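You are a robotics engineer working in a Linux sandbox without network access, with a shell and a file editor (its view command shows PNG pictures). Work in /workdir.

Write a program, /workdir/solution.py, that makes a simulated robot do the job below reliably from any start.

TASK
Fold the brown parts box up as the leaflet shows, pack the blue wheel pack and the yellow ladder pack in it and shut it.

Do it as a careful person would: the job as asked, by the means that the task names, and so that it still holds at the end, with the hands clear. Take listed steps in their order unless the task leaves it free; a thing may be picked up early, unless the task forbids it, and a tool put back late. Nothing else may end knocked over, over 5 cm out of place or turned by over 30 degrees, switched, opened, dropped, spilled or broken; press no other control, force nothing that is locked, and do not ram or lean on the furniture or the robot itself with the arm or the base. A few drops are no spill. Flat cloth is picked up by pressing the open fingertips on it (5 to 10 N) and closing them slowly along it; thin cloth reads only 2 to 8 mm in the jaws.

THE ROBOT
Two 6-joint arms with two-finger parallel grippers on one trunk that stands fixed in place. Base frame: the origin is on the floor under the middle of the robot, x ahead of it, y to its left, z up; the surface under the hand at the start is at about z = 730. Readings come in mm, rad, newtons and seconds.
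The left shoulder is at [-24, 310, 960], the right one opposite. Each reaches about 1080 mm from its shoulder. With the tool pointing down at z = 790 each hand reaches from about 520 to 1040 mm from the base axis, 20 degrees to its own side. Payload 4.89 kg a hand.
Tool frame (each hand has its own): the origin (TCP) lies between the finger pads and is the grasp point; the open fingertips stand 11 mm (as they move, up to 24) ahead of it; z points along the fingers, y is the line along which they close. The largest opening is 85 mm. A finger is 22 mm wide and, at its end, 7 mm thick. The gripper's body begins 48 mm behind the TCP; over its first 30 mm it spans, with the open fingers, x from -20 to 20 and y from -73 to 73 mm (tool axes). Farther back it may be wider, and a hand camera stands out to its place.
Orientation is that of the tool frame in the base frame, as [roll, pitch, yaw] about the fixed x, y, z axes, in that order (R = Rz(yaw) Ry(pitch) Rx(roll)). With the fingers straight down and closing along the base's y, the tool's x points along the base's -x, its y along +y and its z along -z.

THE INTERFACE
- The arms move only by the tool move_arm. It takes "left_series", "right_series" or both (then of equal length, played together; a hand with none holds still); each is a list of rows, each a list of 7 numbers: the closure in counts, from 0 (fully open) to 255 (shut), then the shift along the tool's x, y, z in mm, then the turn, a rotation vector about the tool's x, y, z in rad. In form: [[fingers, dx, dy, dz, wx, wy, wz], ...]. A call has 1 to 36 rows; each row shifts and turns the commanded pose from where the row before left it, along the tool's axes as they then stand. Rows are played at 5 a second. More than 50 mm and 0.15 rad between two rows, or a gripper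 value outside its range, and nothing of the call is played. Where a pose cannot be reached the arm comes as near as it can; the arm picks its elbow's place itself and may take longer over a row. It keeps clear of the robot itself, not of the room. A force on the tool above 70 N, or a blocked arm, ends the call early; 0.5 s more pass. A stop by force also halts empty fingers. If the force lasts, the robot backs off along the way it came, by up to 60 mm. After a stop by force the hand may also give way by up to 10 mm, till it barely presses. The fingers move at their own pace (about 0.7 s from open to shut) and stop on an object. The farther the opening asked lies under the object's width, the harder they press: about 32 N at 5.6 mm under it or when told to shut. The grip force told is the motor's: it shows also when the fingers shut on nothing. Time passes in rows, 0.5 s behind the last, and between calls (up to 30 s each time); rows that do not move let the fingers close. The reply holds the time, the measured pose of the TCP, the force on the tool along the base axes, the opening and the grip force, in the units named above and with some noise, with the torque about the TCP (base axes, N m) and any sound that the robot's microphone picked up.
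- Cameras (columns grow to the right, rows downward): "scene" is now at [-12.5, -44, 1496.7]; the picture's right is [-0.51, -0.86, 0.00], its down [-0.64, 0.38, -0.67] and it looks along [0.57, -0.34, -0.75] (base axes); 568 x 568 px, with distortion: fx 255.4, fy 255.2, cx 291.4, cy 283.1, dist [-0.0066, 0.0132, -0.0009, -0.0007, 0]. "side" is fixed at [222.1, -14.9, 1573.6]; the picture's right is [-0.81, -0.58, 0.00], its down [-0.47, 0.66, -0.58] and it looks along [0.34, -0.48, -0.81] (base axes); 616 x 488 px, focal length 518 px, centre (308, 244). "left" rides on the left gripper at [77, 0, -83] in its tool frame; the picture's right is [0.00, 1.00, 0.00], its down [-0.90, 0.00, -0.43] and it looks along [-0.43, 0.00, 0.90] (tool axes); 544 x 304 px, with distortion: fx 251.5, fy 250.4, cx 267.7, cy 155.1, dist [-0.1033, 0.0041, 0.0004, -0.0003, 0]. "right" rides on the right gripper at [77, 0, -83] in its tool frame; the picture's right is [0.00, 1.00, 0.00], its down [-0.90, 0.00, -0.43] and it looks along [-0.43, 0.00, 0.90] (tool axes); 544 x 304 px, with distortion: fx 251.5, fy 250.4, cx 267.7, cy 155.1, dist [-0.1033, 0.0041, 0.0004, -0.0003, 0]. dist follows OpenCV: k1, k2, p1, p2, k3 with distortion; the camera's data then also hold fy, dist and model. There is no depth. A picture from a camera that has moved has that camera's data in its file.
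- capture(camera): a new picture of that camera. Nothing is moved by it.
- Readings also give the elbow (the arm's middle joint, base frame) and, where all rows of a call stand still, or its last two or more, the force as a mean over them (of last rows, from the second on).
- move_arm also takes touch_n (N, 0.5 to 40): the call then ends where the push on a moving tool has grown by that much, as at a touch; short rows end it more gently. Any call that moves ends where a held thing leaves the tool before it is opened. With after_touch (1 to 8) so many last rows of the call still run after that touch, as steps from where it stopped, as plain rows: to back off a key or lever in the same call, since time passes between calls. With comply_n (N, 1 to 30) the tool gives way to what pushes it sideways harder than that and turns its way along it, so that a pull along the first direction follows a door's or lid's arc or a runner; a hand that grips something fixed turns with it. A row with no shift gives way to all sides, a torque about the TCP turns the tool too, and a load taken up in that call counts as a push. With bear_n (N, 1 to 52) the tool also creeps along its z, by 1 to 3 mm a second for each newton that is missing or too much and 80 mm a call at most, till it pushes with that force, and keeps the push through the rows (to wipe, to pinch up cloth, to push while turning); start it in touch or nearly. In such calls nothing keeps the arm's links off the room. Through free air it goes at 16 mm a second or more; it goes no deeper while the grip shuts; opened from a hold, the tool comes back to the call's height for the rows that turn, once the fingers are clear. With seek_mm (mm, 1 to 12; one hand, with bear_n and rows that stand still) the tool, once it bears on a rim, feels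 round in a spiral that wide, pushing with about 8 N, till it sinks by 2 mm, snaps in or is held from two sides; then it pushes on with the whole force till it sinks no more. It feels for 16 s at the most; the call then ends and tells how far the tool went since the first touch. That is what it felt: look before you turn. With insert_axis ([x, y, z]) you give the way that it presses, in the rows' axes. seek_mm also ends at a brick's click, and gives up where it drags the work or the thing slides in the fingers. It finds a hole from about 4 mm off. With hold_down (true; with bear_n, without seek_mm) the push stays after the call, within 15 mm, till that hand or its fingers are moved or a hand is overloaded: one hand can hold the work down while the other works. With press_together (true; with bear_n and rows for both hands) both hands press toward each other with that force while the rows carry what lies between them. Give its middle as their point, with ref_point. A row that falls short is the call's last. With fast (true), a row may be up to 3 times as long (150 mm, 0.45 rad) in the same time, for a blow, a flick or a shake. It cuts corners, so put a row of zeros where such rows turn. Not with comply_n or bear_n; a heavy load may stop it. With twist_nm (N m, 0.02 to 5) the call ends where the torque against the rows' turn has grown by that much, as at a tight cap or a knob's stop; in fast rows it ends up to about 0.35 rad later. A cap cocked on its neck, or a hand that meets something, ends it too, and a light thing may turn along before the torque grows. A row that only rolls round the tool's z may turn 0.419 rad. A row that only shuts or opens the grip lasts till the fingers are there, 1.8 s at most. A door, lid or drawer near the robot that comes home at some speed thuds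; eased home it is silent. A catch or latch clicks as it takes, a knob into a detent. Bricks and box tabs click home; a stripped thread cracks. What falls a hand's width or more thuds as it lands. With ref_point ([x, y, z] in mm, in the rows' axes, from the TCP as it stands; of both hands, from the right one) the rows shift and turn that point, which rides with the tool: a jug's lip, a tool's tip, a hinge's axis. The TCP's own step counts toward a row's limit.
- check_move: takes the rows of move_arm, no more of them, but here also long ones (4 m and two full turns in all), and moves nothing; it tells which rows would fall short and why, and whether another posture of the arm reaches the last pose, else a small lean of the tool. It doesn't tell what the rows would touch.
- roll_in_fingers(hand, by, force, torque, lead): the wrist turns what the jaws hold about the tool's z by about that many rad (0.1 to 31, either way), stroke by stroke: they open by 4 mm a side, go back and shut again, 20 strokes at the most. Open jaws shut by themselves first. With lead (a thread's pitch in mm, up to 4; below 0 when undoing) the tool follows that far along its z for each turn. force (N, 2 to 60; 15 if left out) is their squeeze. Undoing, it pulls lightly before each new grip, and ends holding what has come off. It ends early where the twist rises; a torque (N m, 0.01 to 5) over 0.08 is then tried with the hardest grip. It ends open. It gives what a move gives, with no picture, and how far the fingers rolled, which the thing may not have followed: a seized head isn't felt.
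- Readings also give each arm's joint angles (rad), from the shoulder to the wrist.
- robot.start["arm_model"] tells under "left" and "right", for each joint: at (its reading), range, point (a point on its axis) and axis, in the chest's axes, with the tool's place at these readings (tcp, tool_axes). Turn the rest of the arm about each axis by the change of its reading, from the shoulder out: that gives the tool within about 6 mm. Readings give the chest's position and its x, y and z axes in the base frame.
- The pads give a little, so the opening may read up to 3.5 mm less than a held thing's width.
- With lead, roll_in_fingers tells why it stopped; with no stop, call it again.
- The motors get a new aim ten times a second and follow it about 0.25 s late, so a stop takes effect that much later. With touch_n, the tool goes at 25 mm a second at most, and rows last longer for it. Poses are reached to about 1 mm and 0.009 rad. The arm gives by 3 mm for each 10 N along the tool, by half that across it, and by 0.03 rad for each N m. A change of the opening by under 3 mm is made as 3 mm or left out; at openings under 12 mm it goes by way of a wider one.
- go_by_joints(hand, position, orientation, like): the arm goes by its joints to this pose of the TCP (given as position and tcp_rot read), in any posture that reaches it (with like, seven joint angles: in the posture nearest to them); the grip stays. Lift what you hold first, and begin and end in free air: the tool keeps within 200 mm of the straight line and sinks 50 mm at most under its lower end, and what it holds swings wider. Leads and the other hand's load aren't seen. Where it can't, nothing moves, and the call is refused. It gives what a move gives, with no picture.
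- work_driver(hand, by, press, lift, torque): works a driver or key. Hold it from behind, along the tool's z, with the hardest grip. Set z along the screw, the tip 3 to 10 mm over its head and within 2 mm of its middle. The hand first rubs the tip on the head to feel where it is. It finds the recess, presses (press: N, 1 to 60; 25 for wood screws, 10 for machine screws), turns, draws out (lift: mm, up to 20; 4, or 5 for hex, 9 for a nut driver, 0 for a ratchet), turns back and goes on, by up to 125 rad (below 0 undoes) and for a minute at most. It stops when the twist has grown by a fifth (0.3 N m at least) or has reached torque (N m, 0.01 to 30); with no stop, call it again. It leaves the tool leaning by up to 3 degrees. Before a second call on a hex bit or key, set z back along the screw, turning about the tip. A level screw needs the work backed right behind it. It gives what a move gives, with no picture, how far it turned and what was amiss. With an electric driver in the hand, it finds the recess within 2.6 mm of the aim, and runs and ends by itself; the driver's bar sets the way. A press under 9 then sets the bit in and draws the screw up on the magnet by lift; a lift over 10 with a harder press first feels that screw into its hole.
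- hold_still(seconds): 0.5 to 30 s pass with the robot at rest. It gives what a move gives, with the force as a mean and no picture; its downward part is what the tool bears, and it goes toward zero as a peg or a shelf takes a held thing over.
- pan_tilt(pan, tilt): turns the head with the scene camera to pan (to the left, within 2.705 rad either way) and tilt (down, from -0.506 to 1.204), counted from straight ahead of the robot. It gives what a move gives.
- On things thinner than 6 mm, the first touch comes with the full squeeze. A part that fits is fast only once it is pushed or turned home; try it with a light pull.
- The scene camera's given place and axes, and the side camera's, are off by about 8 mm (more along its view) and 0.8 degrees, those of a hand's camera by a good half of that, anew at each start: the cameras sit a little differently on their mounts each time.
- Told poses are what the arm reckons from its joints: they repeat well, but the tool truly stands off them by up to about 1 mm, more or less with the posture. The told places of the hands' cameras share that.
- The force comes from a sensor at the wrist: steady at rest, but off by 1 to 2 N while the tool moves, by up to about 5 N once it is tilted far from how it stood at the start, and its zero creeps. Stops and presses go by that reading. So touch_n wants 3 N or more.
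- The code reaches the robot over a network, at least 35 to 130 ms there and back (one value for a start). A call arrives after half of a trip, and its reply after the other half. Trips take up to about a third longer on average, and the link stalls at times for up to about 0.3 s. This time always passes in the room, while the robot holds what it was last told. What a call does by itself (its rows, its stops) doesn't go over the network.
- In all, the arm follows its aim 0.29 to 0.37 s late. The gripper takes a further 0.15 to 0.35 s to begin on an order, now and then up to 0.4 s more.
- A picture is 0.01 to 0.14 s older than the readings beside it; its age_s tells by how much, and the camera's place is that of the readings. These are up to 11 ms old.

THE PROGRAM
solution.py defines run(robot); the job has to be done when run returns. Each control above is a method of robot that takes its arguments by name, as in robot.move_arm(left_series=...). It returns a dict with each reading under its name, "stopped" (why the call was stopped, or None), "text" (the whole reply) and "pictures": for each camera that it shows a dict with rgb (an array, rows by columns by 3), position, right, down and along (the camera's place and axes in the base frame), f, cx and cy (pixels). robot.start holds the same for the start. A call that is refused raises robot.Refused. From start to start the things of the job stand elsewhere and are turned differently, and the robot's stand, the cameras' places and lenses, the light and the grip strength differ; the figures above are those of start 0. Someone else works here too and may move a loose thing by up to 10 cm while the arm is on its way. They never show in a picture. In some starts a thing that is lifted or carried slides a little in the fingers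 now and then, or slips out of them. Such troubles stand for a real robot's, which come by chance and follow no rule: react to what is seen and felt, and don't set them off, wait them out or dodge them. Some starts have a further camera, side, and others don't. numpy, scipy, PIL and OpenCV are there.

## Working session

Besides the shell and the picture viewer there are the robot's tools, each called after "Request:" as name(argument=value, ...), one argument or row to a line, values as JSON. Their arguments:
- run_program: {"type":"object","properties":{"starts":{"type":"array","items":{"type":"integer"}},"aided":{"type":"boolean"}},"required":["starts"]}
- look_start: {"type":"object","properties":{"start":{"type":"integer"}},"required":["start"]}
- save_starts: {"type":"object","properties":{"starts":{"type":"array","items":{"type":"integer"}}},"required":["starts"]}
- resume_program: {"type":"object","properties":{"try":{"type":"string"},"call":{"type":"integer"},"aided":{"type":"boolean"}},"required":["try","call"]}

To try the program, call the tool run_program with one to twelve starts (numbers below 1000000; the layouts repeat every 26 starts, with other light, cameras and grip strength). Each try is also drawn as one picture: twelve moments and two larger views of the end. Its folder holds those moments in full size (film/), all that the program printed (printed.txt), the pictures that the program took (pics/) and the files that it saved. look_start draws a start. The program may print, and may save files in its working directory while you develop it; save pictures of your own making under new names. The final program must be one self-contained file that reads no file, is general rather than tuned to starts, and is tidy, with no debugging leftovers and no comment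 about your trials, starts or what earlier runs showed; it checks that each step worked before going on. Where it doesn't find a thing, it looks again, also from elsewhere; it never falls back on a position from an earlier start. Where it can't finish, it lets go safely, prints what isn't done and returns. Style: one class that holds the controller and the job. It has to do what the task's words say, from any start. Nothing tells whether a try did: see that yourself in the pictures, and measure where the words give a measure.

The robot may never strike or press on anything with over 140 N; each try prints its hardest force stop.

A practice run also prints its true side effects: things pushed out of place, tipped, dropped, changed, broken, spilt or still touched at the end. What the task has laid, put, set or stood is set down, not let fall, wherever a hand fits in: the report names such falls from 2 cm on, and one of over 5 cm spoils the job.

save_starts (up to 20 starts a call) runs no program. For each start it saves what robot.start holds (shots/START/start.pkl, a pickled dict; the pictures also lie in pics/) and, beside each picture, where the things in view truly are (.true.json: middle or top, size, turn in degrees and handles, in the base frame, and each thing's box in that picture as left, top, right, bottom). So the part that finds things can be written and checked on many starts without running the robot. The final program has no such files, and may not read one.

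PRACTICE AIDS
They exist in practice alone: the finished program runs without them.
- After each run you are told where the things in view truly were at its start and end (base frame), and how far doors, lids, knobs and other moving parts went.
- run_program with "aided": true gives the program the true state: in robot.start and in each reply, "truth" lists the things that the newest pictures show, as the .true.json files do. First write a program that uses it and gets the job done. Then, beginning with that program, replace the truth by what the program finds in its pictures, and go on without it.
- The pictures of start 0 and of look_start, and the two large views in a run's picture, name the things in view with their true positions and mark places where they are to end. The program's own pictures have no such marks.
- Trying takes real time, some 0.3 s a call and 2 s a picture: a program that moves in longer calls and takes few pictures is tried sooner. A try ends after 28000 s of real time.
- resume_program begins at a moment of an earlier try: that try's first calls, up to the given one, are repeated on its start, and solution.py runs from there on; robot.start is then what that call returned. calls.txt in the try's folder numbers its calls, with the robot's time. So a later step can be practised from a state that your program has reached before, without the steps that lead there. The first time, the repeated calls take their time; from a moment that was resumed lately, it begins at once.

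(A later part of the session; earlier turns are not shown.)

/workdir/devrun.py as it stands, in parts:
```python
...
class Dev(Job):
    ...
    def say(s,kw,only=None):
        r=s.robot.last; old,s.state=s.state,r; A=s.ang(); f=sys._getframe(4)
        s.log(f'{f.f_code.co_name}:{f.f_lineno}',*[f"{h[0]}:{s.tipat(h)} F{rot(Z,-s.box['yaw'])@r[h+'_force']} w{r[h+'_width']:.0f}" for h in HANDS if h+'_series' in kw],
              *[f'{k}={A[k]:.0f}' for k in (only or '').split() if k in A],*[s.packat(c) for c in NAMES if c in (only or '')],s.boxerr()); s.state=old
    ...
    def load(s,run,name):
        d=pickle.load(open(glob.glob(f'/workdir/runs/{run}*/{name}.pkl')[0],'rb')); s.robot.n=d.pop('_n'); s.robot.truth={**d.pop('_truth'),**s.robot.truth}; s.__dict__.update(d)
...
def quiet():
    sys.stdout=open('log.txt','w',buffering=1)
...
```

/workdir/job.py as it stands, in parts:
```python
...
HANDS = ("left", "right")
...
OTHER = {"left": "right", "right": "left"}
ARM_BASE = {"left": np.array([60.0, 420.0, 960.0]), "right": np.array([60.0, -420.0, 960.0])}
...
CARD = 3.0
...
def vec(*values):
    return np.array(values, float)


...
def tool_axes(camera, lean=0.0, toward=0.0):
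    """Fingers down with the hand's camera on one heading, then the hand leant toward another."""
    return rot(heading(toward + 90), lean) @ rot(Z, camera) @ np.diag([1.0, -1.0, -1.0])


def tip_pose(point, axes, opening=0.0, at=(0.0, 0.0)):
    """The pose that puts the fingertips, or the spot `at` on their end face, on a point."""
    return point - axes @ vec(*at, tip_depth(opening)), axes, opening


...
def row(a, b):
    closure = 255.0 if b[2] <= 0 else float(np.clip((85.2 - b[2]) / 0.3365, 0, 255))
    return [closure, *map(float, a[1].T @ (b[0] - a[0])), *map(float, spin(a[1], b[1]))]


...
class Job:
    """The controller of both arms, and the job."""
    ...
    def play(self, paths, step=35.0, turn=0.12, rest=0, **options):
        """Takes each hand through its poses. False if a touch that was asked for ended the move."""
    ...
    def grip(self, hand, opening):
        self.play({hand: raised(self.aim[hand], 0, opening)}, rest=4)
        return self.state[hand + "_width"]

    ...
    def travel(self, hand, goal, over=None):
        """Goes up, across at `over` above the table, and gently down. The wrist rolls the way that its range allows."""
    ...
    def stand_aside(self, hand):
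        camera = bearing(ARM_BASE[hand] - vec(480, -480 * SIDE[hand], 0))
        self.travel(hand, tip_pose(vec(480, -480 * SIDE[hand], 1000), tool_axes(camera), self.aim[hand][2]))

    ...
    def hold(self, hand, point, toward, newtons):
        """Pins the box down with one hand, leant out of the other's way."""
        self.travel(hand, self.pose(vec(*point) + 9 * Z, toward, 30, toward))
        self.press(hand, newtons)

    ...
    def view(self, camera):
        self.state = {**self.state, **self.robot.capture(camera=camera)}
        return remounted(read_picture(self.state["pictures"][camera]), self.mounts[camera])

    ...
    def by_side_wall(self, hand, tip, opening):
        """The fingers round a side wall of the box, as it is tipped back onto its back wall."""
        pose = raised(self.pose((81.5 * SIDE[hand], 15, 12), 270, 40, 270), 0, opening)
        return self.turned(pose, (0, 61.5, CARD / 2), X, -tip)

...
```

Request:
run_program(
  starts=[27,39,33,30],
  aided=true,
)

```text
start 27: the program ran to its end; ended at 262 s after 104 calls; force stops 0; side effects: spares box inner is still touched; picture: runs/042_start27/film.png
truly, at the start (base frame, mm): brown parts box middle [692.0, 115.0, 731.0], turned -75.0 degrees; blue wheel pack middle [982.0, -67.0, 747.0], turned -65.0 degrees; brown parts box inside top [694.0, 115.0, 733.0], turned -75.0 degrees; yellow ladder pack middle [900.0, -105.0, 747.0], turned -65.0 degrees; brown parts box left side middle [666.0, 214.0, 731.0], turned to 0.0 degrees (shut 90.0, open 0.0); brown parts box left back ear middle [746.0, 235.0, 731.0], turned to 0.0 degrees (shut 90.0, open 0.0); brown parts box left front ear middle [584.0, 193.0, 731.0], turned to -0.0 degrees (shut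 90.0, open 0.0); brown parts box right front ear middle [636.0, -7.0, 731.0], turned to -0.0 degrees (shut 90.0, open 0.0); brown parts box left lid wing middle [828.0, 246.0, 731.0], turned to 0.0 degrees (shut 90.0, open 0.0); brown parts box inner wall middle [564.0, 81.0, 731.0], turned to 0.0 degrees (shut 90.0, open 0.0); brown parts box right side middle [719.0, 15.0, 731.0], turned to 0.0 degrees (shut 90.0, open 0.0); brown parts box wall top middle [588.0, 87.0, 731.0], turned to -0.0 degrees (shut 90.0, open 0.0); brown parts box back wall middle [773.0, 136.0, 731.0], turned to -0.0 degrees (shut 90.0, open 0.0); brown parts box front wall middle [612.0, 94.0, 731.0], turned to -0.0 degrees (shut 90.0, open 0.0); brown parts box lid middle [848.0, 156.0, 731.0], turned to -0.0 degrees (shut 90.0, open 0.0); parts box leaflet middle [1023.0, 282.0, 863.0], turned -54.0 degrees
truly, at the end (base frame, mm): brown parts box middle [583.0, 129.0, 731.0], turned -81.0 degrees; blue wheel pack middle [982.0, -67.0, 747.0], turned -65.0 degrees; brown parts box inside top [585.0, 129.0, 733.0], turned -81.0 degrees; yellow ladder pack middle [900.0, -105.0, 747.0], turned -65.0 degrees; brown parts box inner wall middle [550.0, 124.0, 773.0], turned to 18.1 degrees (shut 90.0, open 0.0); brown parts box wall top middle [526.0, 120.0, 775.0], turned to 79.5 degrees (shut 90.0, open 0.0); brown parts box front wall middle [522.0, 119.0, 753.0], turned to 90.8 degrees (shut 90.0, open 0.0); brown parts box right front ear middle [537.0, 65.0, 754.0], turned to 96.6 degrees (shut 90.0, open 0.0); brown parts box left front ear middle [520.0, 175.0, 754.0], turned to 96.5 degrees (shut 90.0, open 0.0); brown parts box right side middle [596.0, 47.0, 753.0], turned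 to 87.7 degrees (shut 90.0, open 0.0); brown parts box left side middle [570.0, 210.0, 753.0], turned to 87.7 degrees (shut 90.0, open 0.0); brown parts box back wall middle [665.0, 141.0, 732.0], turned to 0.0 degrees (shut 90.0, open 0.0); brown parts box right back ear middle [675.0, 45.0, 752.0], turned to -35.7 degrees (shut 90.0, open 0.0); brown parts box left back ear middle [644.0, 237.0, 752.0], turned to -38.5 degrees (shut 90.0, open 0.0); brown parts box lid middle [742.0, 153.0, 732.0], turned to -0.1 degrees (shut 90.0, open 0.0); brown parts box right lid wing middle [759.0, 62.0, 732.0], turned to 0.1 degrees (shut 90.0, open 0.0)
truly, parts that move: brown parts box left side turns from 90 (shut) to 0 (open) degrees: 0 at the start, 0 to 160.9 on the way, 87.7 at the end; brown parts box left back ear turns from 90 (shut) to 0 (open) degrees: 0 at the start, -78.7 to 0.4 on the way, -38.5 at the end; brown parts box left front ear turns from 90 (shut) to 0 (open) degrees: -0 at the start, -78.7 to 141.8 on the way, 96.5 at the end; brown parts box right front ear turns from 90 (shut) to 0 (open) degrees: -0 at the start, -76.5 to 145 on the way, 96.6 at the end; brown parts box left lid wing turns from 90 (shut) to 0 (open) degrees: 0 at the start, 0 to 0.1 on the way, 0.1 at the end; brown parts box inner wall turns from 90 (shut) to 0 (open) degrees: 0 at the start, 0 to 21 on the way, 18.1 at the end; brown parts box right side turns from 90 (shut) to 0 (open) degrees: 0 at the start, 0 to 160.3 on the way, 87.7 at the end; brown parts box wall top turns from 90 (shut) to 0 (open) degrees: -0 at the start, -0 to 79.5 on the way, 79.5 at the end

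start 39: the program ran to its end; ended at 736 s after 298 calls; force stops 0; side effects: none; picture: runs/042_start39/film.png
truly, at the start (base frame, mm): brown parts box middle [746.0, 67.0, 731.0], turned -62.0 degrees; blue wheel pack middle [1026.0, -87.0, 747.0], turned 8.0 degrees; brown parts box inside top [747.0, 68.0, 733.0], turned -62.0 degrees; yellow ladder pack middle [1038.0, -176.0, 747.0], turned 8.0 degrees; brown parts box left side middle [698.0, 159.0, 731.0], turned to 0.0 degrees (shut 90.0, open 0.0); brown parts box left back ear middle [771.0, 197.0, 731.0], turned to 0.0 degrees (shut 90.0, open 0.0); brown parts box left front ear middle [622.0, 119.0, 731.0], turned to -0.0 degrees (shut 90.0, open 0.0); brown parts box left lid wing middle [848.0, 226.0, 731.0], turned to 0.0 degrees (shut 90.0, open 0.0); brown parts box inner wall middle [628.0, 6.0, 731.0], turned to -0.0 degrees (shut 90.0, open 0.0); brown parts box right front ear middle [718.0, -64.0, 731.0], turned to -0.0 degrees (shut 90.0, open 0.0); brown parts box wall top middle [650.0, 17.0, 731.0], turned to -0.0 degrees (shut 90.0, open 0.0); brown parts box back wall middle [820.0, 106.0, 731.0], turned to -0.0 degrees (shut 90.0, open 0.0); brown parts box front wall middle [672.0, 29.0, 731.0], turned to -0.0 degrees (shut 90.0, open 0.0); brown parts box lid middle [889.0, 142.0, 731.0], turned to -0.0 degrees (shut 90.0, open 0.0)
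truly, at the end (base frame, mm): brown parts box middle [625.0, 163.0, 731.0], turned -86.0 degrees; blue wheel pack middle [645.0, 162.0, 741.0], turned 94.0 degrees; brown parts box inside top [626.0, 163.0, 733.0], turned -86.0 degrees; yellow ladder pack middle [601.0, 160.0, 741.0], turned 95.0 degrees; brown parts box left lid wing middle [624.0, 240.0, 757.0], turned to 90.2 degrees (shut 90.0, open 0.0); brown parts box right lid wing middle [635.0, 86.0, 757.0], turned to 89.8 degrees (shut 90.0, open 0.0); brown parts box left side middle [619.0, 244.0, 753.0], turned to 90.0 degrees (shut 90.0, open 0.0); brown parts box right side middle [630.0, 81.0, 753.0], turned to 89.7 degrees (shut 90.0, open 0.0); brown parts box left back ear middle [679.0, 224.0, 753.0], turned to 89.3 degrees (shut 90.0, open 0.0); brown parts box right back ear middle [687.0, 110.0, 753.0], turned to 89.3 degrees (shut 90.0, open 0.0); brown parts box lid middle [632.0, 163.0, 773.0], turned to 94.5 degrees (shut 90.0, open 0.0); brown parts box left front ear middle [562.0, 213.0, 753.0], turned to 89.5 degrees (shut 90.0, open 0.0); brown parts box right front ear middle [570.0, 104.0, 753.0], turned to 89.5 degrees (shut 90.0, open 0.0); brown parts box wall top middle [566.0, 159.0, 775.0], turned to 79.7 degrees (shut 90.0, open 0.0); brown parts box back wall middle [687.0, 167.0, 753.0], turned to 87.2 degrees (shut 90.0, open 0.0); brown parts box lid flap middle [574.0, 159.0, 754.0], turned to 85.0 degrees (shut 90.0, open 0.0)
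truly, parts that move: brown parts box left side turns from 90 (shut) to 0 (open) degrees: 0 at the start, 0 to 161 on the way, 90 at the end; brown parts box left back ear turns from 90 (shut) to 0 (open) degrees: 0 at the start, -78.9 to 147.1 on the way, 89.3 at the end; brown parts box left front ear turns from 90 (shut) to 0 (open) degrees: -0 at the start, -78.9 to 143.5 on the way, 89.5 at the end; brown parts box left lid wing turns from 90 (shut) to 0 (open) degrees: 0 at the start, 0 to 171.9 on the way, 90.2 at the end; brown parts box inner wall turns from 90 (shut) to 0 (open) degrees: -0 at the start, -0 to 107.9 on the way, 99.2 at the end; brown parts box right front ear turns from 90 (shut) to 0 (open) degrees: -0 at the start, -77.3 to 145.9 on the way, 89.5 at the end; brown parts box wall top turns from 90 (shut) to 0 (open) degrees: -0 at the start, -0 to 97.1 on the way, 79.7 at the end; brown parts box back wall turns from 90 (shut) to 0 (open) degrees: -0 at the start, -0.9 to 90.6 on the way, 87.2 at the end

start 33: the program ran to its end; ended at 921 s after 365 calls; force stops 0; side effects: none; picture: runs/042_start33/film.png
truly, at the start (base frame, mm): brown parts box middle [479.0, -319.0, 731.0], turned -38.0 degrees; blue wheel pack middle [497.0, -554.0, 747.0], turned 0.0 degrees; brown parts box inside top [480.0, -318.0, 733.0], turned -38.0 degrees; yellow ladder pack middle [498.0, -644.0, 747.0], turned 0.0 degrees; brown parts box left lid wing middle [508.0, -133.0, 731.0], turned to 0.0 degrees (shut 90.0, open 0.0); brown parts box lid flap middle [625.0, -135.0, 731.0], turned to 0.0 degrees (shut 90.0, open 0.0); spares project board middle [497.0, -599.0, 734.0], turned 0.0 degrees; brown parts box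 lid middle [579.0, -192.0, 731.0], turned to -0.0 degrees (shut 90.0, open 0.0); brown parts box left back ear middle [449.0, -190.0, 731.0], turned to 0.0 degrees (shut 90.0, open 0.0); brown parts box back wall middle [531.0, -254.0, 731.0], turned to -0.0 degrees (shut 90.0, open 0.0); brown parts box right lid wing middle [653.0, -248.0, 731.0], turned to 0.0 degrees (shut 90.0, open 0.0); brown parts box right front ear middle [507.0, -450.0, 731.0], turned to -0.0 degrees (shut 90.0, open 0.0); brown parts box left side middle [398.0, -255.0, 731.0], turned to 0.0 degrees (shut 90.0, open 0.0); brown parts box right back ear middle [611.0, -318.0, 731.0], turned to 0.0 degrees (shut 90.0, open 0.0); brown parts box inner wall middle [396.0, -423.0, 731.0], turned to 0.0 degrees (shut 90.0, open 0.0); brown parts box wall top middle [412.0, -404.0, 731.0], turned to -0.0 degrees (shut 90.0, open 0.0)
truly, at the end (base frame, mm): brown parts box middle [560.0, -48.0, 731.0], turned -85.0 degrees; blue wheel pack middle [543.0, -53.0, 741.0], turned 96.0 degrees; brown parts box inside top [562.0, -48.0, 733.0], turned -85.0 degrees; yellow ladder pack middle [588.0, -46.0, 741.0], turned 96.0 degrees; brown parts box right lid wing middle [687.0, -115.0, 803.0], turned to 89.9 degrees (shut 90.0, open 0.0); brown parts box left lid wing middle [675.0, 37.0, 803.0], turned to 95.9 degrees (shut 90.0, open 0.0); brown parts box lid flap middle [717.0, -35.0, 856.0], turned to 52.3 degrees (shut 90.0, open 0.0); brown parts box right side middle [567.0, -130.0, 753.0], turned to 88.4 degrees (shut 90.0, open 0.0); brown parts box left side middle [554.0, 34.0, 753.0], turned to 88.4 degrees (shut 90.0, open 0.0); brown parts box right back ear middle [629.0, -101.0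, 754.0], turned to 76.6 degrees (shut 90.0, open 0.0); brown parts box left back ear middle [619.0, 16.0, 754.0], turned to 75.9 degrees (shut 90.0, open 0.0); brown parts box lid middle [693.0, -37.0, 793.0], turned to 39.8 degrees (shut 90.0, open 0.0); brown parts box right front ear middle [507.0, -108.0, 754.0], turned to 89.7 degrees (shut 90.0, open 0.0); brown parts box left front ear middle [498.0, 2.0, 754.0], turned to 89.7 degrees (shut 90.0, open 0.0); brown parts box wall top middle [502.0, -53.0, 775.0], turned to 77.5 degrees (shut 90.0, open 0.0); brown parts box inner wall middle [506.0, -53.0, 755.0], turned to 101.4 degrees (shut 90.0, open 0.0)
truly, parts that move: brown parts box left lid wing turns from 90 (shut) to 0 (open) degrees: 0 at the start, 0 to 172 on the way, 95.9 at the end; brown parts box lid flap turns from 90 (shut) to 0 (open) degrees: 0 at the start, 0 to 107.6 on the way, 52.3 at the end; brown parts box lid turns from 90 (shut) to 0 (open) degrees: -0 at the start, -0.1 to 86.1 on the way, 39.8 at the end; brown parts box left back ear turns from 90 (shut) to 0 (open) degrees: 0 at the start, -76.7 to 144.4 on the way, 75.9 at the end; brown parts box back wall turns from 90 (shut) to 0 (open) degrees: -0 at the start, -0.8 to 58.3 on the way, 18 at the end; brown parts box right lid wing turns from 90 (shut) to 0 (open) degrees: 0 at the start, 0 to 169.9 on the way, 89.9 at the end; brown parts box right front ear turns from 90 (shut) to 0 (open) degrees: -0 at the start, -76.1 to 143.3 on the way, 89.7 at the end; brown parts box left side turns from 90 (shut) to 0 (open) degrees: 0 at the start, 0 to 160.3 on the way, 88.4 at the end

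start 30: the program ran to its end; ended at 848 s after 350 calls; force stops 0; side effects: spares box on the floor; wheel pack on the floor; ladder pack on the floor; picture: runs/042_start30/film.png
truly, at the start (base frame, mm): brown parts box middle [804.0, 103.0, 731.0], turned 137.0 degrees; blue wheel pack middle [1034.0, -78.0, 747.0], turned -149.0 degrees; brown parts box inside top [803.0, 102.0, 733.0], turned 137.0 degrees; yellow ladder pack middle [988.0, -1.0, 747.0], turned -149.0 degrees; brown parts box right front ear middle [788.0, 236.0, 731.0], turned to -0.0 degrees (shut 90.0, open 0.0); brown parts box lid flap middle [644.0, -68.0, 731.0], turned to 0.0 degrees (shut 90.0, open 0.0); brown parts box right side middle [729.0, 174.0, 731.0], turned to 0.0 degrees (shut 90.0, open 0.0); brown parts box left lid wing middle [760.0, -80.0, 731.0], turned to 0.0 degrees (shut 90.0, open 0.0); brown parts box lid middle [694.0, -14.0, 731.0], turned to -0.0 degrees (shut 90.0, open 0.0); brown parts box right back ear middle [673.0, 114.0, 731.0], turned to 0.0 degrees (shut 90.0, open 0.0); brown parts box wall top middle [878.0, 182.0, 731.0], turned to -0.0 degrees (shut 90.0, open 0.0); brown parts box front wall middle [861.0, 164.0, 731.0], turned to -0.0 degrees (shut 90.0, open 0.0); brown parts box inner wall middle [895.0, 200.0, 731.0], turned to 0.0 degrees (shut 90.0, open 0.0); brown parts box right lid wing middle [625.0, 47.0, 731.0], turned to 0.0 degrees (shut 90.0, open 0.0); brown parts box left back ear middle [823.0, -27.0, 731.0], turned to 0.0 degrees (shut 90.0, open 0.0); brown parts box back wall middle [748.0, 43.0, 731.0], turned to -0.0 degrees (shut 90.0, open 0.0)
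truly, at the end (base frame, mm): brown parts box middle [418.0, 205.0, 80.0], turned -103.0 degrees; blue wheel pack middle [344.0, 112.0, 8.0], turned 160.0 degrees; brown parts box inside top [419.0, 203.0, 81.0], turned -103.0 degrees; yellow ladder pack middle [323.0, 25.0, 8.0], turned 128.0 degrees
truly, parts that move: brown parts box right front ear turns from 90 (shut) to 0 (open) degrees: -0 at the start, -76.5 to 147.4 on the way, 59.4 at the end; brown parts box lid flap turns from 90 (shut) to 0 (open) degrees: 0 at the start, 0 to 109.7 on the way, 44.2 at the end; brown parts box right side turns from 90 (shut) to 0 (open) degrees: 0 at the start, 0 to 160.3 on the way, 68.5 at the end; brown parts box left lid wing turns from 90 (shut) to 0 (open) degrees: 0 at the start, 0 to 172 on the way, 90.7 at the end; brown parts box lid turns from 90 (shut) to 0 (open) degrees: -0 at the start, -0.3 to 69.8 on the way, 30.7 at the end; brown parts box right back ear turns from 90 (shut) to 0 (open) degrees: 0 at the start, -76.5 to 137.6 on the way, 68.5 at the end; brown parts box wall top turns from 90 (shut) to 0 (open) degrees: -0 at the start, -0 to 82.8 on the way, 37.5 at the end; brown parts box front wall turns from 90 (shut) to 0 (open) degrees: -0 at the start, -0 to 90.6 on the way, 22 at the end
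```

```bash
cd /workdir; python3 summ.py 042
```

```text
## 042_start27
     ! 12 t21 drag:669 lay_out:685 stopped in row 4 (left hand): the held thing left the tool; the commanded pose is now the  
     ! 103 t261 travel:464 fold:823  ["left hand out of reach, approached as far as the arm can: row 7 (row 7: the arm would meet the robot's body; short by 11"]
   Interrupted: the left hand can't reach
     ! 104 t262 draw_back:712 until:701  ["left hand out of reach, approached as far as the arm can: row 1 (row 1: the arm would meet the robot's body; short by 7."]
   STOPPED the left hand can't reach
   LS=88 LBE=-38 LFE=96 RFE=97 LW=0 IW=18 RS=88 WT=80 BW=0 FW=91 LID=-0 FL=0 RBE=-36 RW=0
  blanks 3 worst [1.3, 0.5, 0.2] 570 120 -82 |6 cal(1.3,-0.4,0.2,-0.2) |32 LS=88/87 |47 RS=87/86 |62 RFE=79/78 RS=84/81 |73 LFE=79/76 LS=83/82 |84 FW=23/22 |94
## 042_start30
     ! 21 t55 drag:669 lay_out:685 stopped in row 4 (left hand): the held thing left the tool; the commanded pose is now the  
     ! 119 t311 travel:464 fold:823  ["left hand out of reach, approached as far as the arm can: row 5 (row 5: the arm would meet the robot's body; short by 5."]
   Interrupted: the left hand can't reach
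   217 t564 pack blue ok seen 289 clash 0.03 pitch 2 err[-4.6 -2.9  5.4] -0.6 tilt0 at[349. 366.  17.]
   228 t583 measure False err(1.0,-1.9,0.8,-0.2) seen 39 clash 0.015
   280 t682 measure True err(1.3,-4.2,0.8,0.4) seen 170 clash 0.012
   330 t801 look err(2.1,-35.4,0.8,-0.4) seen 537 clash 0.030 BW=-2/50 LID=79/36 FL=12/44
     ! 336 t827 shut:1139 until:698 stopped in row 12 (right hand): the arm was blocked (forearm on the robot's body); the com ['the right forearm leant on something, up to 
   Interrupted: stopped in row 12 (right hand): the arm was blocked (forearm on the robot's body); the commanded pose is now the measured one
     ! 337 t829 draw_back:712 until:701  ['the right forearm leant on something, up to 55 N: ', 'hardest press of base, trunk or arm so far: 80 N']
     ! 338 t831 ease_off:445 draw_back:709  ['the right forearm leant on something, up to 52 N: ', 'hardest press of base, trunk or arm so far: 80 N']
     MOVED yellow ladder pack 234 call 339 t833
     ! 339 t833 draw_back:712 until:701  ['hardest press of base, trunk or arm so far: 80 N']
     ! 340 t835 travel:464 stand_by:492  ['hardest press of base, trunk or arm so far: 80 N']
     MOVED brown parts box 593 call 341 t840
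     MOVED blue wheel pack 607 call 341 t840
     MOVED yellow ladder pack 590 call 341 t840
     ! 341 t840 travel:464 stand_by:492  ['heard: thud, thud, thud', 'hardest press of base, trunk or arm so far: 80 N']
   343 t840 measure False err(90.0,30.4,651.8,28.6) tilt76 seen 0 clash 0.000
     ! 345 t844 travel:464 stand_by:492  ['hardest press of base, trunk or arm so far: 80 N']
     ! 346 t846 travel:464 stand_by:492  ['hardest press of base, trunk or arm so far: 80 N']
   348 t846 measure False err(59.8,-145.1,651.8,57.2) tilt76 seen 45 clash 0.011
     ! 350 t848 travel:464 stand_by:492  ["left hand out of reach, approached as far as the arm can: row 4 (row 4: the arm would meet the robot's body; short by 11", 'hardes
   350 t848 look err(-65.9,-146.8,651.8,57.5) tilt76 seen 76 clash 0.004 BW=88/41 LID=93/31 FL=86/44
   STOPPED the left hand can't reach
   RFE=59 FL=44 RS=68 LW=91 LID=31 RBE=68 WT=38 FW=22 IW=5 RW=90 LBE=85 BW=41 LFE=53 LS=60
  blanks 5 worst [65.9, 146.8, 57.5] 560 170 -78 |6 cal(1.6,-1.8,0.8,0.0) |48 LS=86/87 |63 RS=88/86 |78 RFE=76/76 RS=86/81 |89 LFE=76/72 LS=83/82 |100 FW=19/19 |110 FW=84/51 |129 click |140 RBE=69/71 RS=85/80 |152 LBE=84/85 LS=86/80 |163 floor=35/nan |173 LW=120/91 FL=57/56 RW=119/90 |203 BW=31/33 LID=3/-0 |214 b(2,5) b(2,1) b(-0,-2) b(-3,-2) b(-1,0) b(-3,-2) y(1,-0) y(1,-1) y(-0,-1) y(3,6) y(4,7) |304 LID=79/36 FL=12/44 BW=88/41 LID=93/31 FL=86/44
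## 042_start33
     ! 34 t75 drag:669 lay_out:685 stopped in row 4 (right hand): the held thing left the tool; the commanded pose is now the 
   237 t600 measure True err(3.1,2.2,3.1,-0.5) seen 632 clash 0.011
   STOPPED it doesn't stay as it is folded
   LW=96 FL=52 LID=40 LBE=76 BW=18 RW=90 RFE=90 LS=88 RBE=77 IW=101 WT=78 FW=90 RS=88 LFE=90
  blanks 6 worst [3.1, 2.2, 1.1] 550 -50 -83 |6 cal(0.1,0.2,3.1,-0.4) |54 LS=86/86 |69 RS=87/86 |84 RFE=75/74 RS=83/81 |95 LFE=79/76 LS=85/81 |106 FW=23/23 |116 FW=90/90 |139 click |141 RBE=77/76 RS=94/90 |153 LBE=73/75 LS=92/90 |164 floor=23/nan |174 LW=63/91 LW=87/96 FL=52/55 RW=86/90 |213 BW=11/16 LID=16/10 |224 b(8,11) b(3,7) b(0,0) b(-2,0) b(0,3) y(2,2) y(3,3) y(-0,2) y(4,10) y(4,10) |299 LID=74/39 FL=19/55 BW=16/19 LID=43/39 FL=53/54 BW=16/18 LID=43/40 FL=52/52
## 042_start39
   LS=90 LBE=89 LFE=90 LW=90 IW=99 RFE=90 WT=80 BW=87 FW=89 LID=94 RS=90 RBE=89 RW=90 FL=85
  blanks 4 worst [2.6, 1.3, 0.9] 620 160 -84 |6 cal(1.4,-0.4,0.9,-0.7) |39 LS=88/88 |54 RS=88/86 |69 RFE=77/78 RS=83/81 |80 LFE=77/74 LS=85/82 |91 FW=21/22 |101 FW=90/90 |124 click |126 RBE=80/79 RS=93/90 |138 LBE=74/76 LS=94/90 |149 floor=34/nan |159 LW=119/91 FL=59/56 RW=121/91 |189 BW=33/33 LID=0/0 |200 y(3,4) y(1,0) y(-1,-1) y(1,4) y(5,7) b(3,7) b(1,2) b(-1,-2) b(-1,0) b(1,3) |276 BW=86/87 LID=95/94 FL=86/85 |298
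```

```bash
cd /workdir; sed -n 823p job.py; sed -n 1139p job.py; grep -n -A6 "== 7" runs/042_start30/log.txt | cut -c1-230; grep -A3 "== 15" runs/042_start30/log.txt | cut -c1-230; grep -A8 "== 11" runs/042_start33/log.txt | cut -c1-200
cat > solution.py <<'E'
import sys; sys.path.insert(0,'/workdir')
from devrun import *
def run(robot):
    quiet(); j=Job(robot); out=[]
    for hand in HANDS:
        j.stand_aside(OTHER[hand]); j.travel(hand,tip_pose(vec(600,0,1000),tool_axes(180)))
        for lean,z in ((45,770),(30,830)):
          for yaw in (0,15):
            for y in (-250,-150,-50,50,150,250,300):
                P=[j.aim[hand]]+[tip_pose(vec(x,y,z),tool_axes(180+yaw,lean,180+yaw)) for x in range(600,250,-10)]
                r=robot.check_move(**{hand+'_series':[row(a,b) for a,b in zip(P,P[1:])]})
                out.append((hand,lean,z,yaw,y,r['text'])); print(hand,lean,yaw,y,r['text'][:200].replace('\n',' '))
    pickle.dump(out,open('body.pkl','wb'))
E
```

```text
            self.travel(backer, self.pose((-160, -150, 70), 270, 40, 270), over=60)
            self.play({hand: [pusher(*q) for q in ((30, 0), (45, 0), (60, 0), (75, 0), (90, 0), (90, 10), (90, 20), (90, 30),
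20:110 t280 == 7 crease the front wall
21-  ! 119 t311 travel:464 fold:823  ["left hand out of reach, approached as far as the arm can: row 5 (row 5: the arm would meet the robot's body; short by 5."]
22-Interrupted: the left hand can't reach
23-129 t324 look err(2.1,-1.5,0.8,0.3) seen 1514 clash 0.016 FW=84/51
24-129 t324 == 8 roll the front wall over
25-The tabs weren't heard to click, but the front wall stands.
26-140 t352 == 9 press the tabs home
304 t731 == 15 pack both packs
330 t801 look err(2.1,-35.4,0.8,-0.4) seen 537 clash 0.030 BW=-2/50 LID=79/36 FL=12/44
  ! 336 t827 shut:1139 until:698 stopped in row 12 (right hand): the arm was blocked (forearm on the robot's body); the com ['the right forearm leant on something, up to 80 N: ', 'hardest press of base, trunk or arm so far: 80 N']
Interrupted: stopped in row 12 (right hand): the arm was blocked (forearm on the robot's body); the commanded pose is now the measured one
164 t407 == 11 fold the left back ear in
174 t436 look err(0.7,0.5,-1.2,-0.2) tilt21 seen 662 clash 0.002 floor=23/nan
174 t436 == 12 fold the back wall up
183 t462 look err(1.4,-0.5,-2.2,0.0) tilt21 seen 624 clash 0.002 LW=63/91
192 t488 look err(2.4,-0.3,-2.2,0.1) tilt22 seen 614 clash 0.001 LW=87/96
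200 t509 look err(2.5,-1.0,-2.2,0.6) tilt22 seen 615 clash 0.002 FL=52/55
213 t547 look err(-1.9,0.3,-3.2,-1.1) tilt22 seen 596 clash 0.004 RW=86/90
213 t547 == 13 fold the lid's wings and flap
224 t572 look err(-0.1,1.3,3.1,-0.7) seen 1401 clash 0.004 BW=11/16 LID=16/10
```

Request:
run_program(
  starts=[27],
  aided=true,
)

```text
start 27: the program ran to its end; ended at 17 s after 60 calls; force stops 0; side effects: none; picture: runs/043_start27/film.png
truly, at the start (base frame, mm): brown parts box middle [692.0, 115.0, 731.0], turned -75.0 degrees; blue wheel pack middle [982.0, -67.0, 747.0], turned -65.0 degrees; brown parts box inside top [694.0, 115.0, 733.0], turned -75.0 degrees; yellow ladder pack middle [900.0, -105.0, 747.0], turned -65.0 degrees; brown parts box left side middle [666.0, 214.0, 731.0], turned to 0.0 degrees (shut 90.0, open 0.0); brown parts box left back ear middle [746.0, 235.0, 731.0], turned to 0.0 degrees (shut 90.0, open 0.0); brown parts box left front ear middle [584.0, 193.0, 731.0], turned to -0.0 degrees (shut 90.0, open 0.0); brown parts box right front ear middle [636.0, -7.0, 731.0], turned to -0.0 degrees (shut 90.0, open 0.0); brown parts box left lid wing middle [828.0, 246.0, 731.0], turned to 0.0 degrees (shut 90.0, open 0.0); brown parts box inner wall middle [564.0, 81.0, 731.0], turned to 0.0 degrees (shut 90.0, open 0.0); brown parts box right side middle [719.0, 15.0, 731.0], turned to 0.0 degrees (shut 90.0, open 0.0); brown parts box wall top middle [588.0, 87.0, 731.0], turned to -0.0 degrees (shut 90.0, open 0.0); brown parts box back wall middle [773.0, 136.0, 731.0], turned to -0.0 degrees (shut 90.0, open 0.0); brown parts box front wall middle [612.0, 94.0, 731.0], turned to -0.0 degrees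 (shut 90.0, open 0.0); brown parts box lid middle [848.0, 156.0, 731.0], turned to -0.0 degrees (shut 90.0, open 0.0); parts box leaflet middle [1023.0, 282.0, 863.0], turned -54.0 degrees
truly, at the end (base frame, mm): brown parts box middle [692.0, 115.0, 731.0], turned -75.0 degrees; blue wheel pack middle [982.0, -67.0, 747.0], turned -65.0 degrees; brown parts box inside top [694.0, 115.0, 733.0], turned -75.0 degrees; yellow ladder pack middle [900.0, -105.0, 747.0], turned -65.0 degrees; brown parts box right front ear middle [636.0, -7.0, 731.0], turned to -0.0 degrees (shut 90.0, open 0.0); brown parts box wall top middle [588.0, 87.0, 731.0], turned to -0.0 degrees (shut 90.0, open 0.0); brown parts box inner wall middle [564.0, 81.0, 731.0], turned to 0.0 degrees (shut 90.0, open 0.0); brown parts box front wall middle [612.0, 94.0, 731.0], turned to -0.0 degrees (shut 90.0, open 0.0); brown parts box right side middle [719.0, 15.0, 731.0], turned to 0.0 degrees (shut 90.0, open 0.0); brown parts box left front ear middle [584.0, 193.0, 731.0], turned to -0.0 degrees (shut 90.0, open 0.0); brown parts box right back ear middle [798.0, 36.0, 731.0], turned to 0.0 degrees (shut 90.0, open 0.0); brown parts box back wall middle [773.0, 136.0, 731.0], turned to -0.0 degrees (shut 90.0, open 0.0); brown parts box left side middle [666.0, 214.0, 731.0], turned to 0.0 degrees (shut 90.0, open 0.0); brown parts box left back ear middle [746.0, 235.0, 731.0], turned to 0.0 degrees (shut 90.0, open 0.0); brown parts box right lid wing middle [874.0, 66.0, 731.0], turned to 0.0 degrees (shut 90.0, open 0.0); brown parts box lid middle [848.0, 156.0, 731.0], turned to -0.0 degrees (shut 90.0, open 0.0)
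truly, parts that move: brown parts box left side turns from 90 (shut) to 0 (open) degrees: 0 at the start, 0 to 0 on the way, 0 at the end; brown parts box left back ear turns from 90 (shut) to 0 (open) degrees: 0 at the start, 0 to 0 on the way, 0 at the end; brown parts box left front ear turns from 90 (shut) to 0 (open) degrees: -0 at the start, -0 to -0 on the way, -0 at the end; brown parts box right front ear turns from 90 (shut) to 0 (open) degrees: -0 at the start, -0 to -0 on the way, -0 at the end; brown parts box left lid wing turns from 90 (shut) to 0 (open) degrees: 0 at the start, 0 to 0 on the way, 0 at the end; brown parts box inner wall turns from 90 (shut) to 0 (open) degrees: 0 at the start, 0 to 0 on the way, 0 at the end; brown parts box right side turns from 90 (shut) to 0 (open) degrees: 0 at the start, 0 to 0 on the way, 0 at the end; brown parts box wall top turns from 90 (shut) to 0 (open) degrees: -0 at the start, -0 to -0 on the way, -0 at the end
```

```bash
cd /workdir; head -8 runs/043*/log.txt | cut -c1-260
```

```text
left 45 0 -250 left hand would fall short: row 17, 18, 19, 20, 21, 22, 23, 24, 25, 26, 27, 28, 29, 30, 31, 32, 33, 34, 35 (row 17: the arm would meet the other arm; short by 5.0 mm and 0.0 rad; no clear posture reac
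left 45 0 -150 left hand would fall short: row 29, 30, 31, 32, 33, 34, 35 (row 29: the arm would meet the robot's body; short by 5.0 mm and 0.0 rad; no clear posture reaches the last pose from here; it does with the
left 45 0 -50 left hand would fall short: row 29, 30, 31, 32, 33, 34, 35 (row 29: the arm would meet the robot's body; short by 5.0 mm and 0.0 rad; no clear posture reaches the last pose from here; it does with the
left 45 0 50 left hand would fall short: row 29, 30, 31, 32, 33, 34, 35 (row 29: the arm would meet the robot's body; short by 5.0 mm and 0.0 rad; no clear posture reaches the last pose from here; it does with the
left 45 0 150 left hand would fall short: row 29, 30, 31, 32, 33, 34, 35 (row 29: the arm would meet the robot's body; short by 5.0 mm and 0.0 rad; no clear posture reaches the last pose from here; it does with the
left 45 0 250 left hand would fall short: row 17, 18, 19, 20, 21, 22, 23, 24, 25, 26, 27, 28, 29, 30, 31, 32, 33, 34, 35 (row 17: the arm would meet the robot's body; short by 4.0 mm and 0.0 rad; no clear posture r
left 45 0 300 left hand would fall short: row 14, 15, 16, 17, 18, 19, 20, 21, 22, 23, 24, 25, 26, 27, 28, 29, 30, 31, 32, 33, 34, 35 (row 14: the arm would meet the robot's body; short by 12.0 mm and 0.0 rad; no cl
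left 45 15 -250 left hand would fall short: row 17, 18, 19, 20, 21, 22, 23, 24, 25, 26, 27, 28, 29, 30, 31, 32, 33, 34, 35 (row 17: the arm would meet the other arm; short by 7.0 mm and 0.0 rad; no clear posture reac
```

```bash
cd /workdir; cat > t_body.py <<'E'
import pickle,re,glob,dry
from job import *
np.set_printoptions(precision=0,suppress=True)
for hand,lean,z,yaw,y,t in pickle.load(open(glob.glob('runs/043*/body.pkl')[0],'rb')):
    m=re.search(r"\(row (\d+): ([^;]*);",t)
    if not m: print(hand[0],lean,yaw,y,'ok'); continue
    if 'other arm' in m.group(2): continue
    x=610-10*int(m.group(1)); A=dry.arm(hand,tip_pose(vec(x,y,z),tool_axes(180+yaw,lean,180+yaw)))
    T=np.linspace(0,1,30)[:,None]; up=A[0][0]+T*(A[0][1]-A[0][0])
    own=[np.linalg.norm(up[:,None]-(a+T*(b-a)),axis=2).min() for a,b,r in A[2:]]
    print(hand[0],lean,yaw,y,'x',x,m.group(2)[-10:],'el',A[1][0],'w1',A[2][0],'w2',A[3][0],'c',A[3][1],'own',np.array(own),'rad %.0f'%np.hypot(*(A[3][0]-ARM_BASE[hand])[:2]))
E
python3 t_body.py
```

```text
l 45 0 -150 x 320 bot's body el [ 155.  150. 1274.] w1 [224. -14. 925.] w2 [ 99. -62. 925.] c [ 132. -150.  958.] own [367. 367. 414.] rad 483
l 45 0 -50 x 320 bot's body el [ 164.  182. 1297.] w1 [214.  90. 919.] w2 [ 93.  33. 919.] c [132. -50. 958.] own [314. 314. 363.] rad 388
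l 45 0 50 x 320 bot's body el [ 186.  203. 1303.] w1 [199. 196. 911.] w2 [ 85. 125. 911.] c [132.  50. 958.] own [242. 242. 286.] rad 296
l 45 0 150 x 320 bot's body el [ 253.  207. 1273.] w1 [172. 302. 901.] w2 [ 75. 210. 901.] c [132. 150. 958.] own [160. 160. 182.] rad 211
l 45 0 250 x 440 bot's body el [ 374.  357. 1240.] w1 [205. 394. 888.] w2 [182. 262. 888.] c [252. 250. 958.] own [152. 146. 146.] rad 199
l 45 0 300 x 470 bot's body el [ 384.  434. 1235.] w1 [203. 429. 887.] w2 [211. 295. 887.] c [282. 300. 958.] own [148. 140. 140.] rad 196
l 45 15 -50 x 310 bot's body el [ 148.  187. 1304.] w1 [215.  44. 945.] w2 [ 91.  -7. 945.] c [128. -99. 958.] own [338. 338. 411.] rad 428
l 45 15 50 x 310 bot's body el [ 159.  217. 1320.] w1 [202. 150. 936.] w2 [ 83.  88. 936.] c [128.   1. 958.] own [271. 271. 342.] rad 333
l 45 15 150 x 310 bot's body el [ 194.  227. 1314.] w1 [181. 256. 924.] w2 [ 73. 177. 924.] c [128. 101. 958.] own [190. 190. 249.] rad 243
l 45 15 250 x 370 bot's body el [ 333.  269. 1248.] w1 [179. 357. 899.] w2 [117. 239. 899.] c [188. 201. 958.] own [136. 136. 148.] rad 190
l 45 15 300 x 430 bot's body el [ 375.  358. 1239.] w1 [198. 396. 891.] w2 [176. 264. 891.] c [248. 251. 958.] own [144. 142. 142.] rad 194
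l 30 0 -150 ok
l 30 0 -50 ok
l 30 0 50 ok
l 30 0 150 ok
l 30 0 250 x 390 bot's body el [  77.  410. 1385.] w1 [ 194.  397. 1011.] w2 [ 171.  265. 1011.] c [ 257.  250. 1060.] own [134. 134. 219.] rad 191
l 30 0 300 x 420 bot's body el [  77.  414. 1385.] w1 [ 192.  428. 1010.] w2 [ 201.  295. 1010.] c [ 287.  300. 1060.] own [131. 131. 215.] rad 188
l 30 15 -50 ok
l 30 15 50 ok
l 30 15 150 ok
l 30 15 250 x 350 bot's body el [  54.  415. 1385.] w1 [ 184.  373. 1018.] w2 [ 137.  248. 1018.] c [ 222.  216. 1060.] own [134. 134. 225.] rad 189
l 30 15 300 x 400 bot's body el [  73.  412. 1385.] w1 [ 197.  407. 1013.] w2 [ 184.  274. 1013.] c [ 272.  266. 1060.] own [135. 135. 222.] rad 192
r 45 0 -250 x 430 bot's body el [ 380. -354. 1232.] w1 [ 196. -395.  888.] w2 [ 172. -263.  888.] c [ 242. -250.  958.] own [144. 136. 136.] rad 193
r 45 0 -150 x 320 bot's body el [ 253. -207. 1273.] w1 [ 172. -302.  901.] w2 [  75. -210.  901.] c [ 132. -150.  958.] own [160. 160. 182.] rad 211
r 45 0 -50 x 320 bot's body el [ 186. -203. 1303.] w1 [ 199. -196.  911.] w2 [  85. -125.  911.] c [132. -50. 958.] own [242. 242. 286.] rad 296
r 45 0 50 x 320 bot's body el [ 164. -182. 1297.] w1 [214. -90. 919.] w2 [ 93. -33. 919.] c [132.  50. 958.] own [314. 314. 363.] rad 388
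r 45 0 150 x 320 bot's body el [ 155. -150. 1274.] w1 [224.  14. 925.] w2 [ 99.  62. 925.] c [132. 150. 958.] own [367. 367. 414.] rad 483
r 45 15 -250 x 470 bot's body el [ 377. -431. 1243.] w1 [ 209. -428.  889.] w2 [ 216. -295.  889.] c [ 288. -299.  958.] own [152. 149. 149.] rad 200
r 45 15 -150 x 370 bot's body el [ 338. -262. 1240.] w1 [ 189. -351.  888.] w2 [ 125. -233.  888.] c [ 188. -199.  958.] own [151. 145. 145.] rad 198
r 45 15 -50 x 310 bot's body el [ 216. -195. 1285.] w1 [ 190. -241.  897.] w2 [  82. -162.  897.] c [128. -99. 958.] own [210. 210. 231.] rad 259
r 45 15 50 x 310 bot's body el [ 177. -179. 1290.] w1 [ 209. -134.  902.] w2 [ 90. -72. 902.] c [128.   1. 958.] own [287. 287. 316.] rad 349
r 45 15 150 x 310 bot's body el [ 162. -152. 1274.] w1 [220. -29. 906.] w2 [ 96.  22. 906.] c [128. 101. 958.] own [349. 349. 377.] rad 444
r 30 0 -250 x 390 bot's body el [  77. -410. 1385.] w1 [ 194. -397. 1011.] w2 [ 171. -265. 1011.] c [ 257. -250. 1060.] own [134. 134. 219.] rad 191
r 30 0 -150 ok
r 30 0 -50 ok
r 30 0 50 ok
r 30 0 150 ok
r 30 15 -250 x 410 bot's body el [  76. -413. 1385.] w1 [ 195. -419. 1011.] w2 [ 194. -285. 1011.] c [ 282. -284. 1060.] own [133. 133. 219.] rad 190
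r 30 15 -150 x 310 bot's body el [  73. -404. 1385.] w1 [ 179. -344. 1012.] w2 [ 108. -231. 1012.] c [ 182. -184. 1060.] own [139. 139. 224.] rad 195
r 30 15 -50 ok
r 30 15 50 ok
r 30 15 150 ok
```

```bash
cd /workdir; cat > solution.py <<'E'
import sys; sys.path.insert(0,'/workdir')
from devrun import *
def run(robot):
    j=Dev(robot); j.load('042_start33','cp11'); hand='left'
    j.robot.verbose=lambda kw:j.say(kw,'BW LID LS')
    j.hold("right", (20, 150, CARD), 0, 35)
    j.travel(hand, j.by_side_wall(hand, 0, 30)); j.grip(hand,0); print(j.state['left_grasp_force'])
    for a in range(0,90,15):
        j.play({hand: [j.by_side_wall(hand, b, 0) for b in np.linspace(a,a+15,4)]}, rest=2)
        if a in(30,75): j.view('left'); j.view('scene')
E
```

```text
(no output)
```

Request:
resume_program(
  try="042_start33",
  call=164,
  aided=true,
)

```text
start 33: the program ran to its end; ended at 433 s after 14 calls; force stops 0; side effects: spares box lid is still touched; spares box left side is still touched; picture: runs/044_start33/film.png
truly, at the start (base frame, mm): brown parts box middle [479.0, -319.0, 731.0], turned -38.0 degrees; blue wheel pack middle [497.0, -554.0, 747.0], turned 0.0 degrees; brown parts box inside top [480.0, -318.0, 733.0], turned -38.0 degrees; yellow ladder pack middle [498.0, -644.0, 747.0], turned 0.0 degrees; brown parts box left lid wing middle [508.0, -133.0, 731.0], turned to 0.0 degrees (shut 90.0, open 0.0); brown parts box lid flap middle [625.0, -135.0, 731.0], turned to 0.0 degrees (shut 90.0, open 0.0); spares project board middle [497.0, -599.0, 734.0], turned 0.0 degrees; brown parts box lid middle [579.0, -192.0, 731.0], turned to -0.0 degrees (shut 90.0, open 0.0); brown parts box left back ear middle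 [449.0, -190.0, 731.0], turned to 0.0 degrees (shut 90.0, open 0.0); brown parts box back wall middle [531.0, -254.0, 731.0], turned to -0.0 degrees (shut 90.0, open 0.0); brown parts box right lid wing middle [653.0, -248.0, 731.0], turned to 0.0 degrees (shut 90.0, open 0.0); brown parts box right front ear middle [507.0, -450.0, 731.0], turned to -0.0 degrees (shut 90.0, open 0.0); brown parts box left side middle [398.0, -255.0, 731.0], turned to 0.0 degrees (shut 90.0, open 0.0); brown parts box right back ear middle [611.0, -318.0, 731.0], turned to 0.0 degrees (shut 90.0, open 0.0); brown parts box inner wall middle [396.0, -423.0, 731.0], turned to 0.0 degrees (shut 90.0, open 0.0); brown parts box wall top middle [412.0, -404.0, 731.0], turned to -0.0 degrees (shut 90.0, open 0.0)
truly, at the end (base frame, mm): brown parts box middle [608.0, -45.0, 798.0], turned -84.0 degrees; blue wheel pack middle [497.0, -554.0, 747.0], turned 0.0 degrees; brown parts box inside top [610.0, -45.0, 797.0], turned -84.0 degrees; yellow ladder pack middle [498.0, -644.0, 747.0], turned 0.0 degrees; brown parts box left side middle [621.0, 38.0, 802.0], turned to 90.2 degrees (shut 90.0, open 0.0); brown parts box lid middle [716.0, -34.0, 731.0], turned to 8.2 degrees (shut 90.0, open 0.0); brown parts box left back ear middle [631.0, 15.0, 743.0], turned to 88.5 degrees (shut 90.0, open 0.0); brown parts box right lid wing middle [728.0, -126.0, 732.0], turned to 0.8 degrees (shut 90.0, open 0.0); brown parts box left front ear middle [615.0, 10.0, 859.0], turned to 89.6 degrees (shut 90.0, open 0.0); brown parts box right back ear middle [644.0, -99.0, 743.0], turned to 88.0 degrees (shut 90.0, open 0.0); brown parts box back wall middle [638.0, -42.0, 734.0], turned to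 73.5 degrees (shut 90.0, open 0.0); brown parts box lid flap middle [789.0, -26.0, 731.0], turned to 0.1 degrees (shut 90.0, open 0.0); brown parts box right side middle [638.0, -125.0, 802.0], turned to 88.5 degrees (shut 90.0, open 0.0); brown parts box inner wall middle [623.0, -44.0, 856.0], turned to 97.3 degrees (shut 90.0, open 0.0); brown parts box left lid wing middle [708.0, 59.0, 732.0], turned to 0.6 degrees (shut 90.0, open 0.0); brown parts box wall top middle [643.0, -42.0, 863.0], turned to 81.6 degrees (shut 90.0, open 0.0)
truly, parts that move: brown parts box left lid wing turns from 90 (shut) to 0 (open) degrees: 0 at the start, 0 to 0.6 on the way, 0.6 at the end; brown parts box lid flap turns from 90 (shut) to 0 (open) degrees: 0 at the start, 0 to 0.1 on the way, 0.1 at the end; brown parts box lid turns from 90 (shut) to 0 (open) degrees: -0 at the start, -0.1 to 14.4 on the way, 8.2 at the end; brown parts box left back ear turns from 90 (shut) to 0 (open) degrees: 0 at the start, -76.7 to 144.4 on the way, 88.5 at the end; brown parts box back wall turns from 90 (shut) to 0 (open) degrees: -0 at the start, -0.8 to 73.5 on the way, 73.5 at the end; brown parts box right lid wing turns from 90 (shut) to 0 (open) degrees: 0 at the start, 0 to 0.8 on the way, 0.8 at the end; brown parts box right front ear turns from 90 (shut) to 0 (open) degrees: -0 at the start, -76.1 to 143.3 on the way, 89.5 at the end; brown parts box left side turns from 90 (shut) to 0 (open) degrees: 0 at the start, 0 to 160.3 on the way, 90.2 at the end
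165 t410 travel:464 r:[ 20.6 150.3  12.5] F[ 0.9 -1.8  2.7] w0 BW=-0 LID=0 LS=90 err(0.2,0.7,2.1,0.1)
166 t413 press:438 r:[ 20.5 150.2   5.3] F[  1.1 -12.   34.3] w0 BW=-0 LID=0 LS=90 err(0.2,0.7,2.1,0.1)
167 t419 travel:464 l:[-81.3  15.6  12.9] F[-0.3 -0.9  0.7] w30 BW=-0 LID=0 LS=90 err(0.2,0.7,2.1,0.1)
168 t421 grip:424 l:[-81.6  16.3  12.5] F[-2.   0.4  1.2] w3 BW=-0 LID=0 LS=90 err(0.2,0.7,2.1,0.1)
22.6
169 t423 run:9 l:[-81.7  20.6  25.1] F[-0.3  2.2  0.9] w3 BW=10 LID=4 LS=90 err(-0.0,-1.3,-14.9,-0.9) tilt14
170 t425 run:9 l:[-81.9  26.2  36.5] F[-2.7 -2.1  3.4] w3 BW=16 LID=9 LS=89 err(0.4,-6.3,-29.9,-0.9) tilt25
171 t426 run:9 l:[-82.2  34.   46.8] F[-6.8 -9.1 10.2] w4 BW=23 LID=14 LS=88 err(0.7,-13.4,-44.9,-0.9) tilt37
174 t429 run:9 l:[-82.   43.4  48.9] F[-4.5 -8.2  3.2] w3 BW=41 LID=10 LS=90 err(0.6,-23.5,-52.9,0.1) tilt51
175 t430 run:9 l:[-82.1  55.6  51. ] F[-3.3 -9.1  3.9] w3 BW=58 LID=8 LS=90 err(1.1,-37.6,-59.9,0.1) tilt66
176 t432 run:9 l:[-82.1  68.4  50.8] F[-2.8 -7.9  2.9] w3 BW=74 LID=8 LS=90 err(1.4,-53.7,-63.9,0.1) tilt82
```

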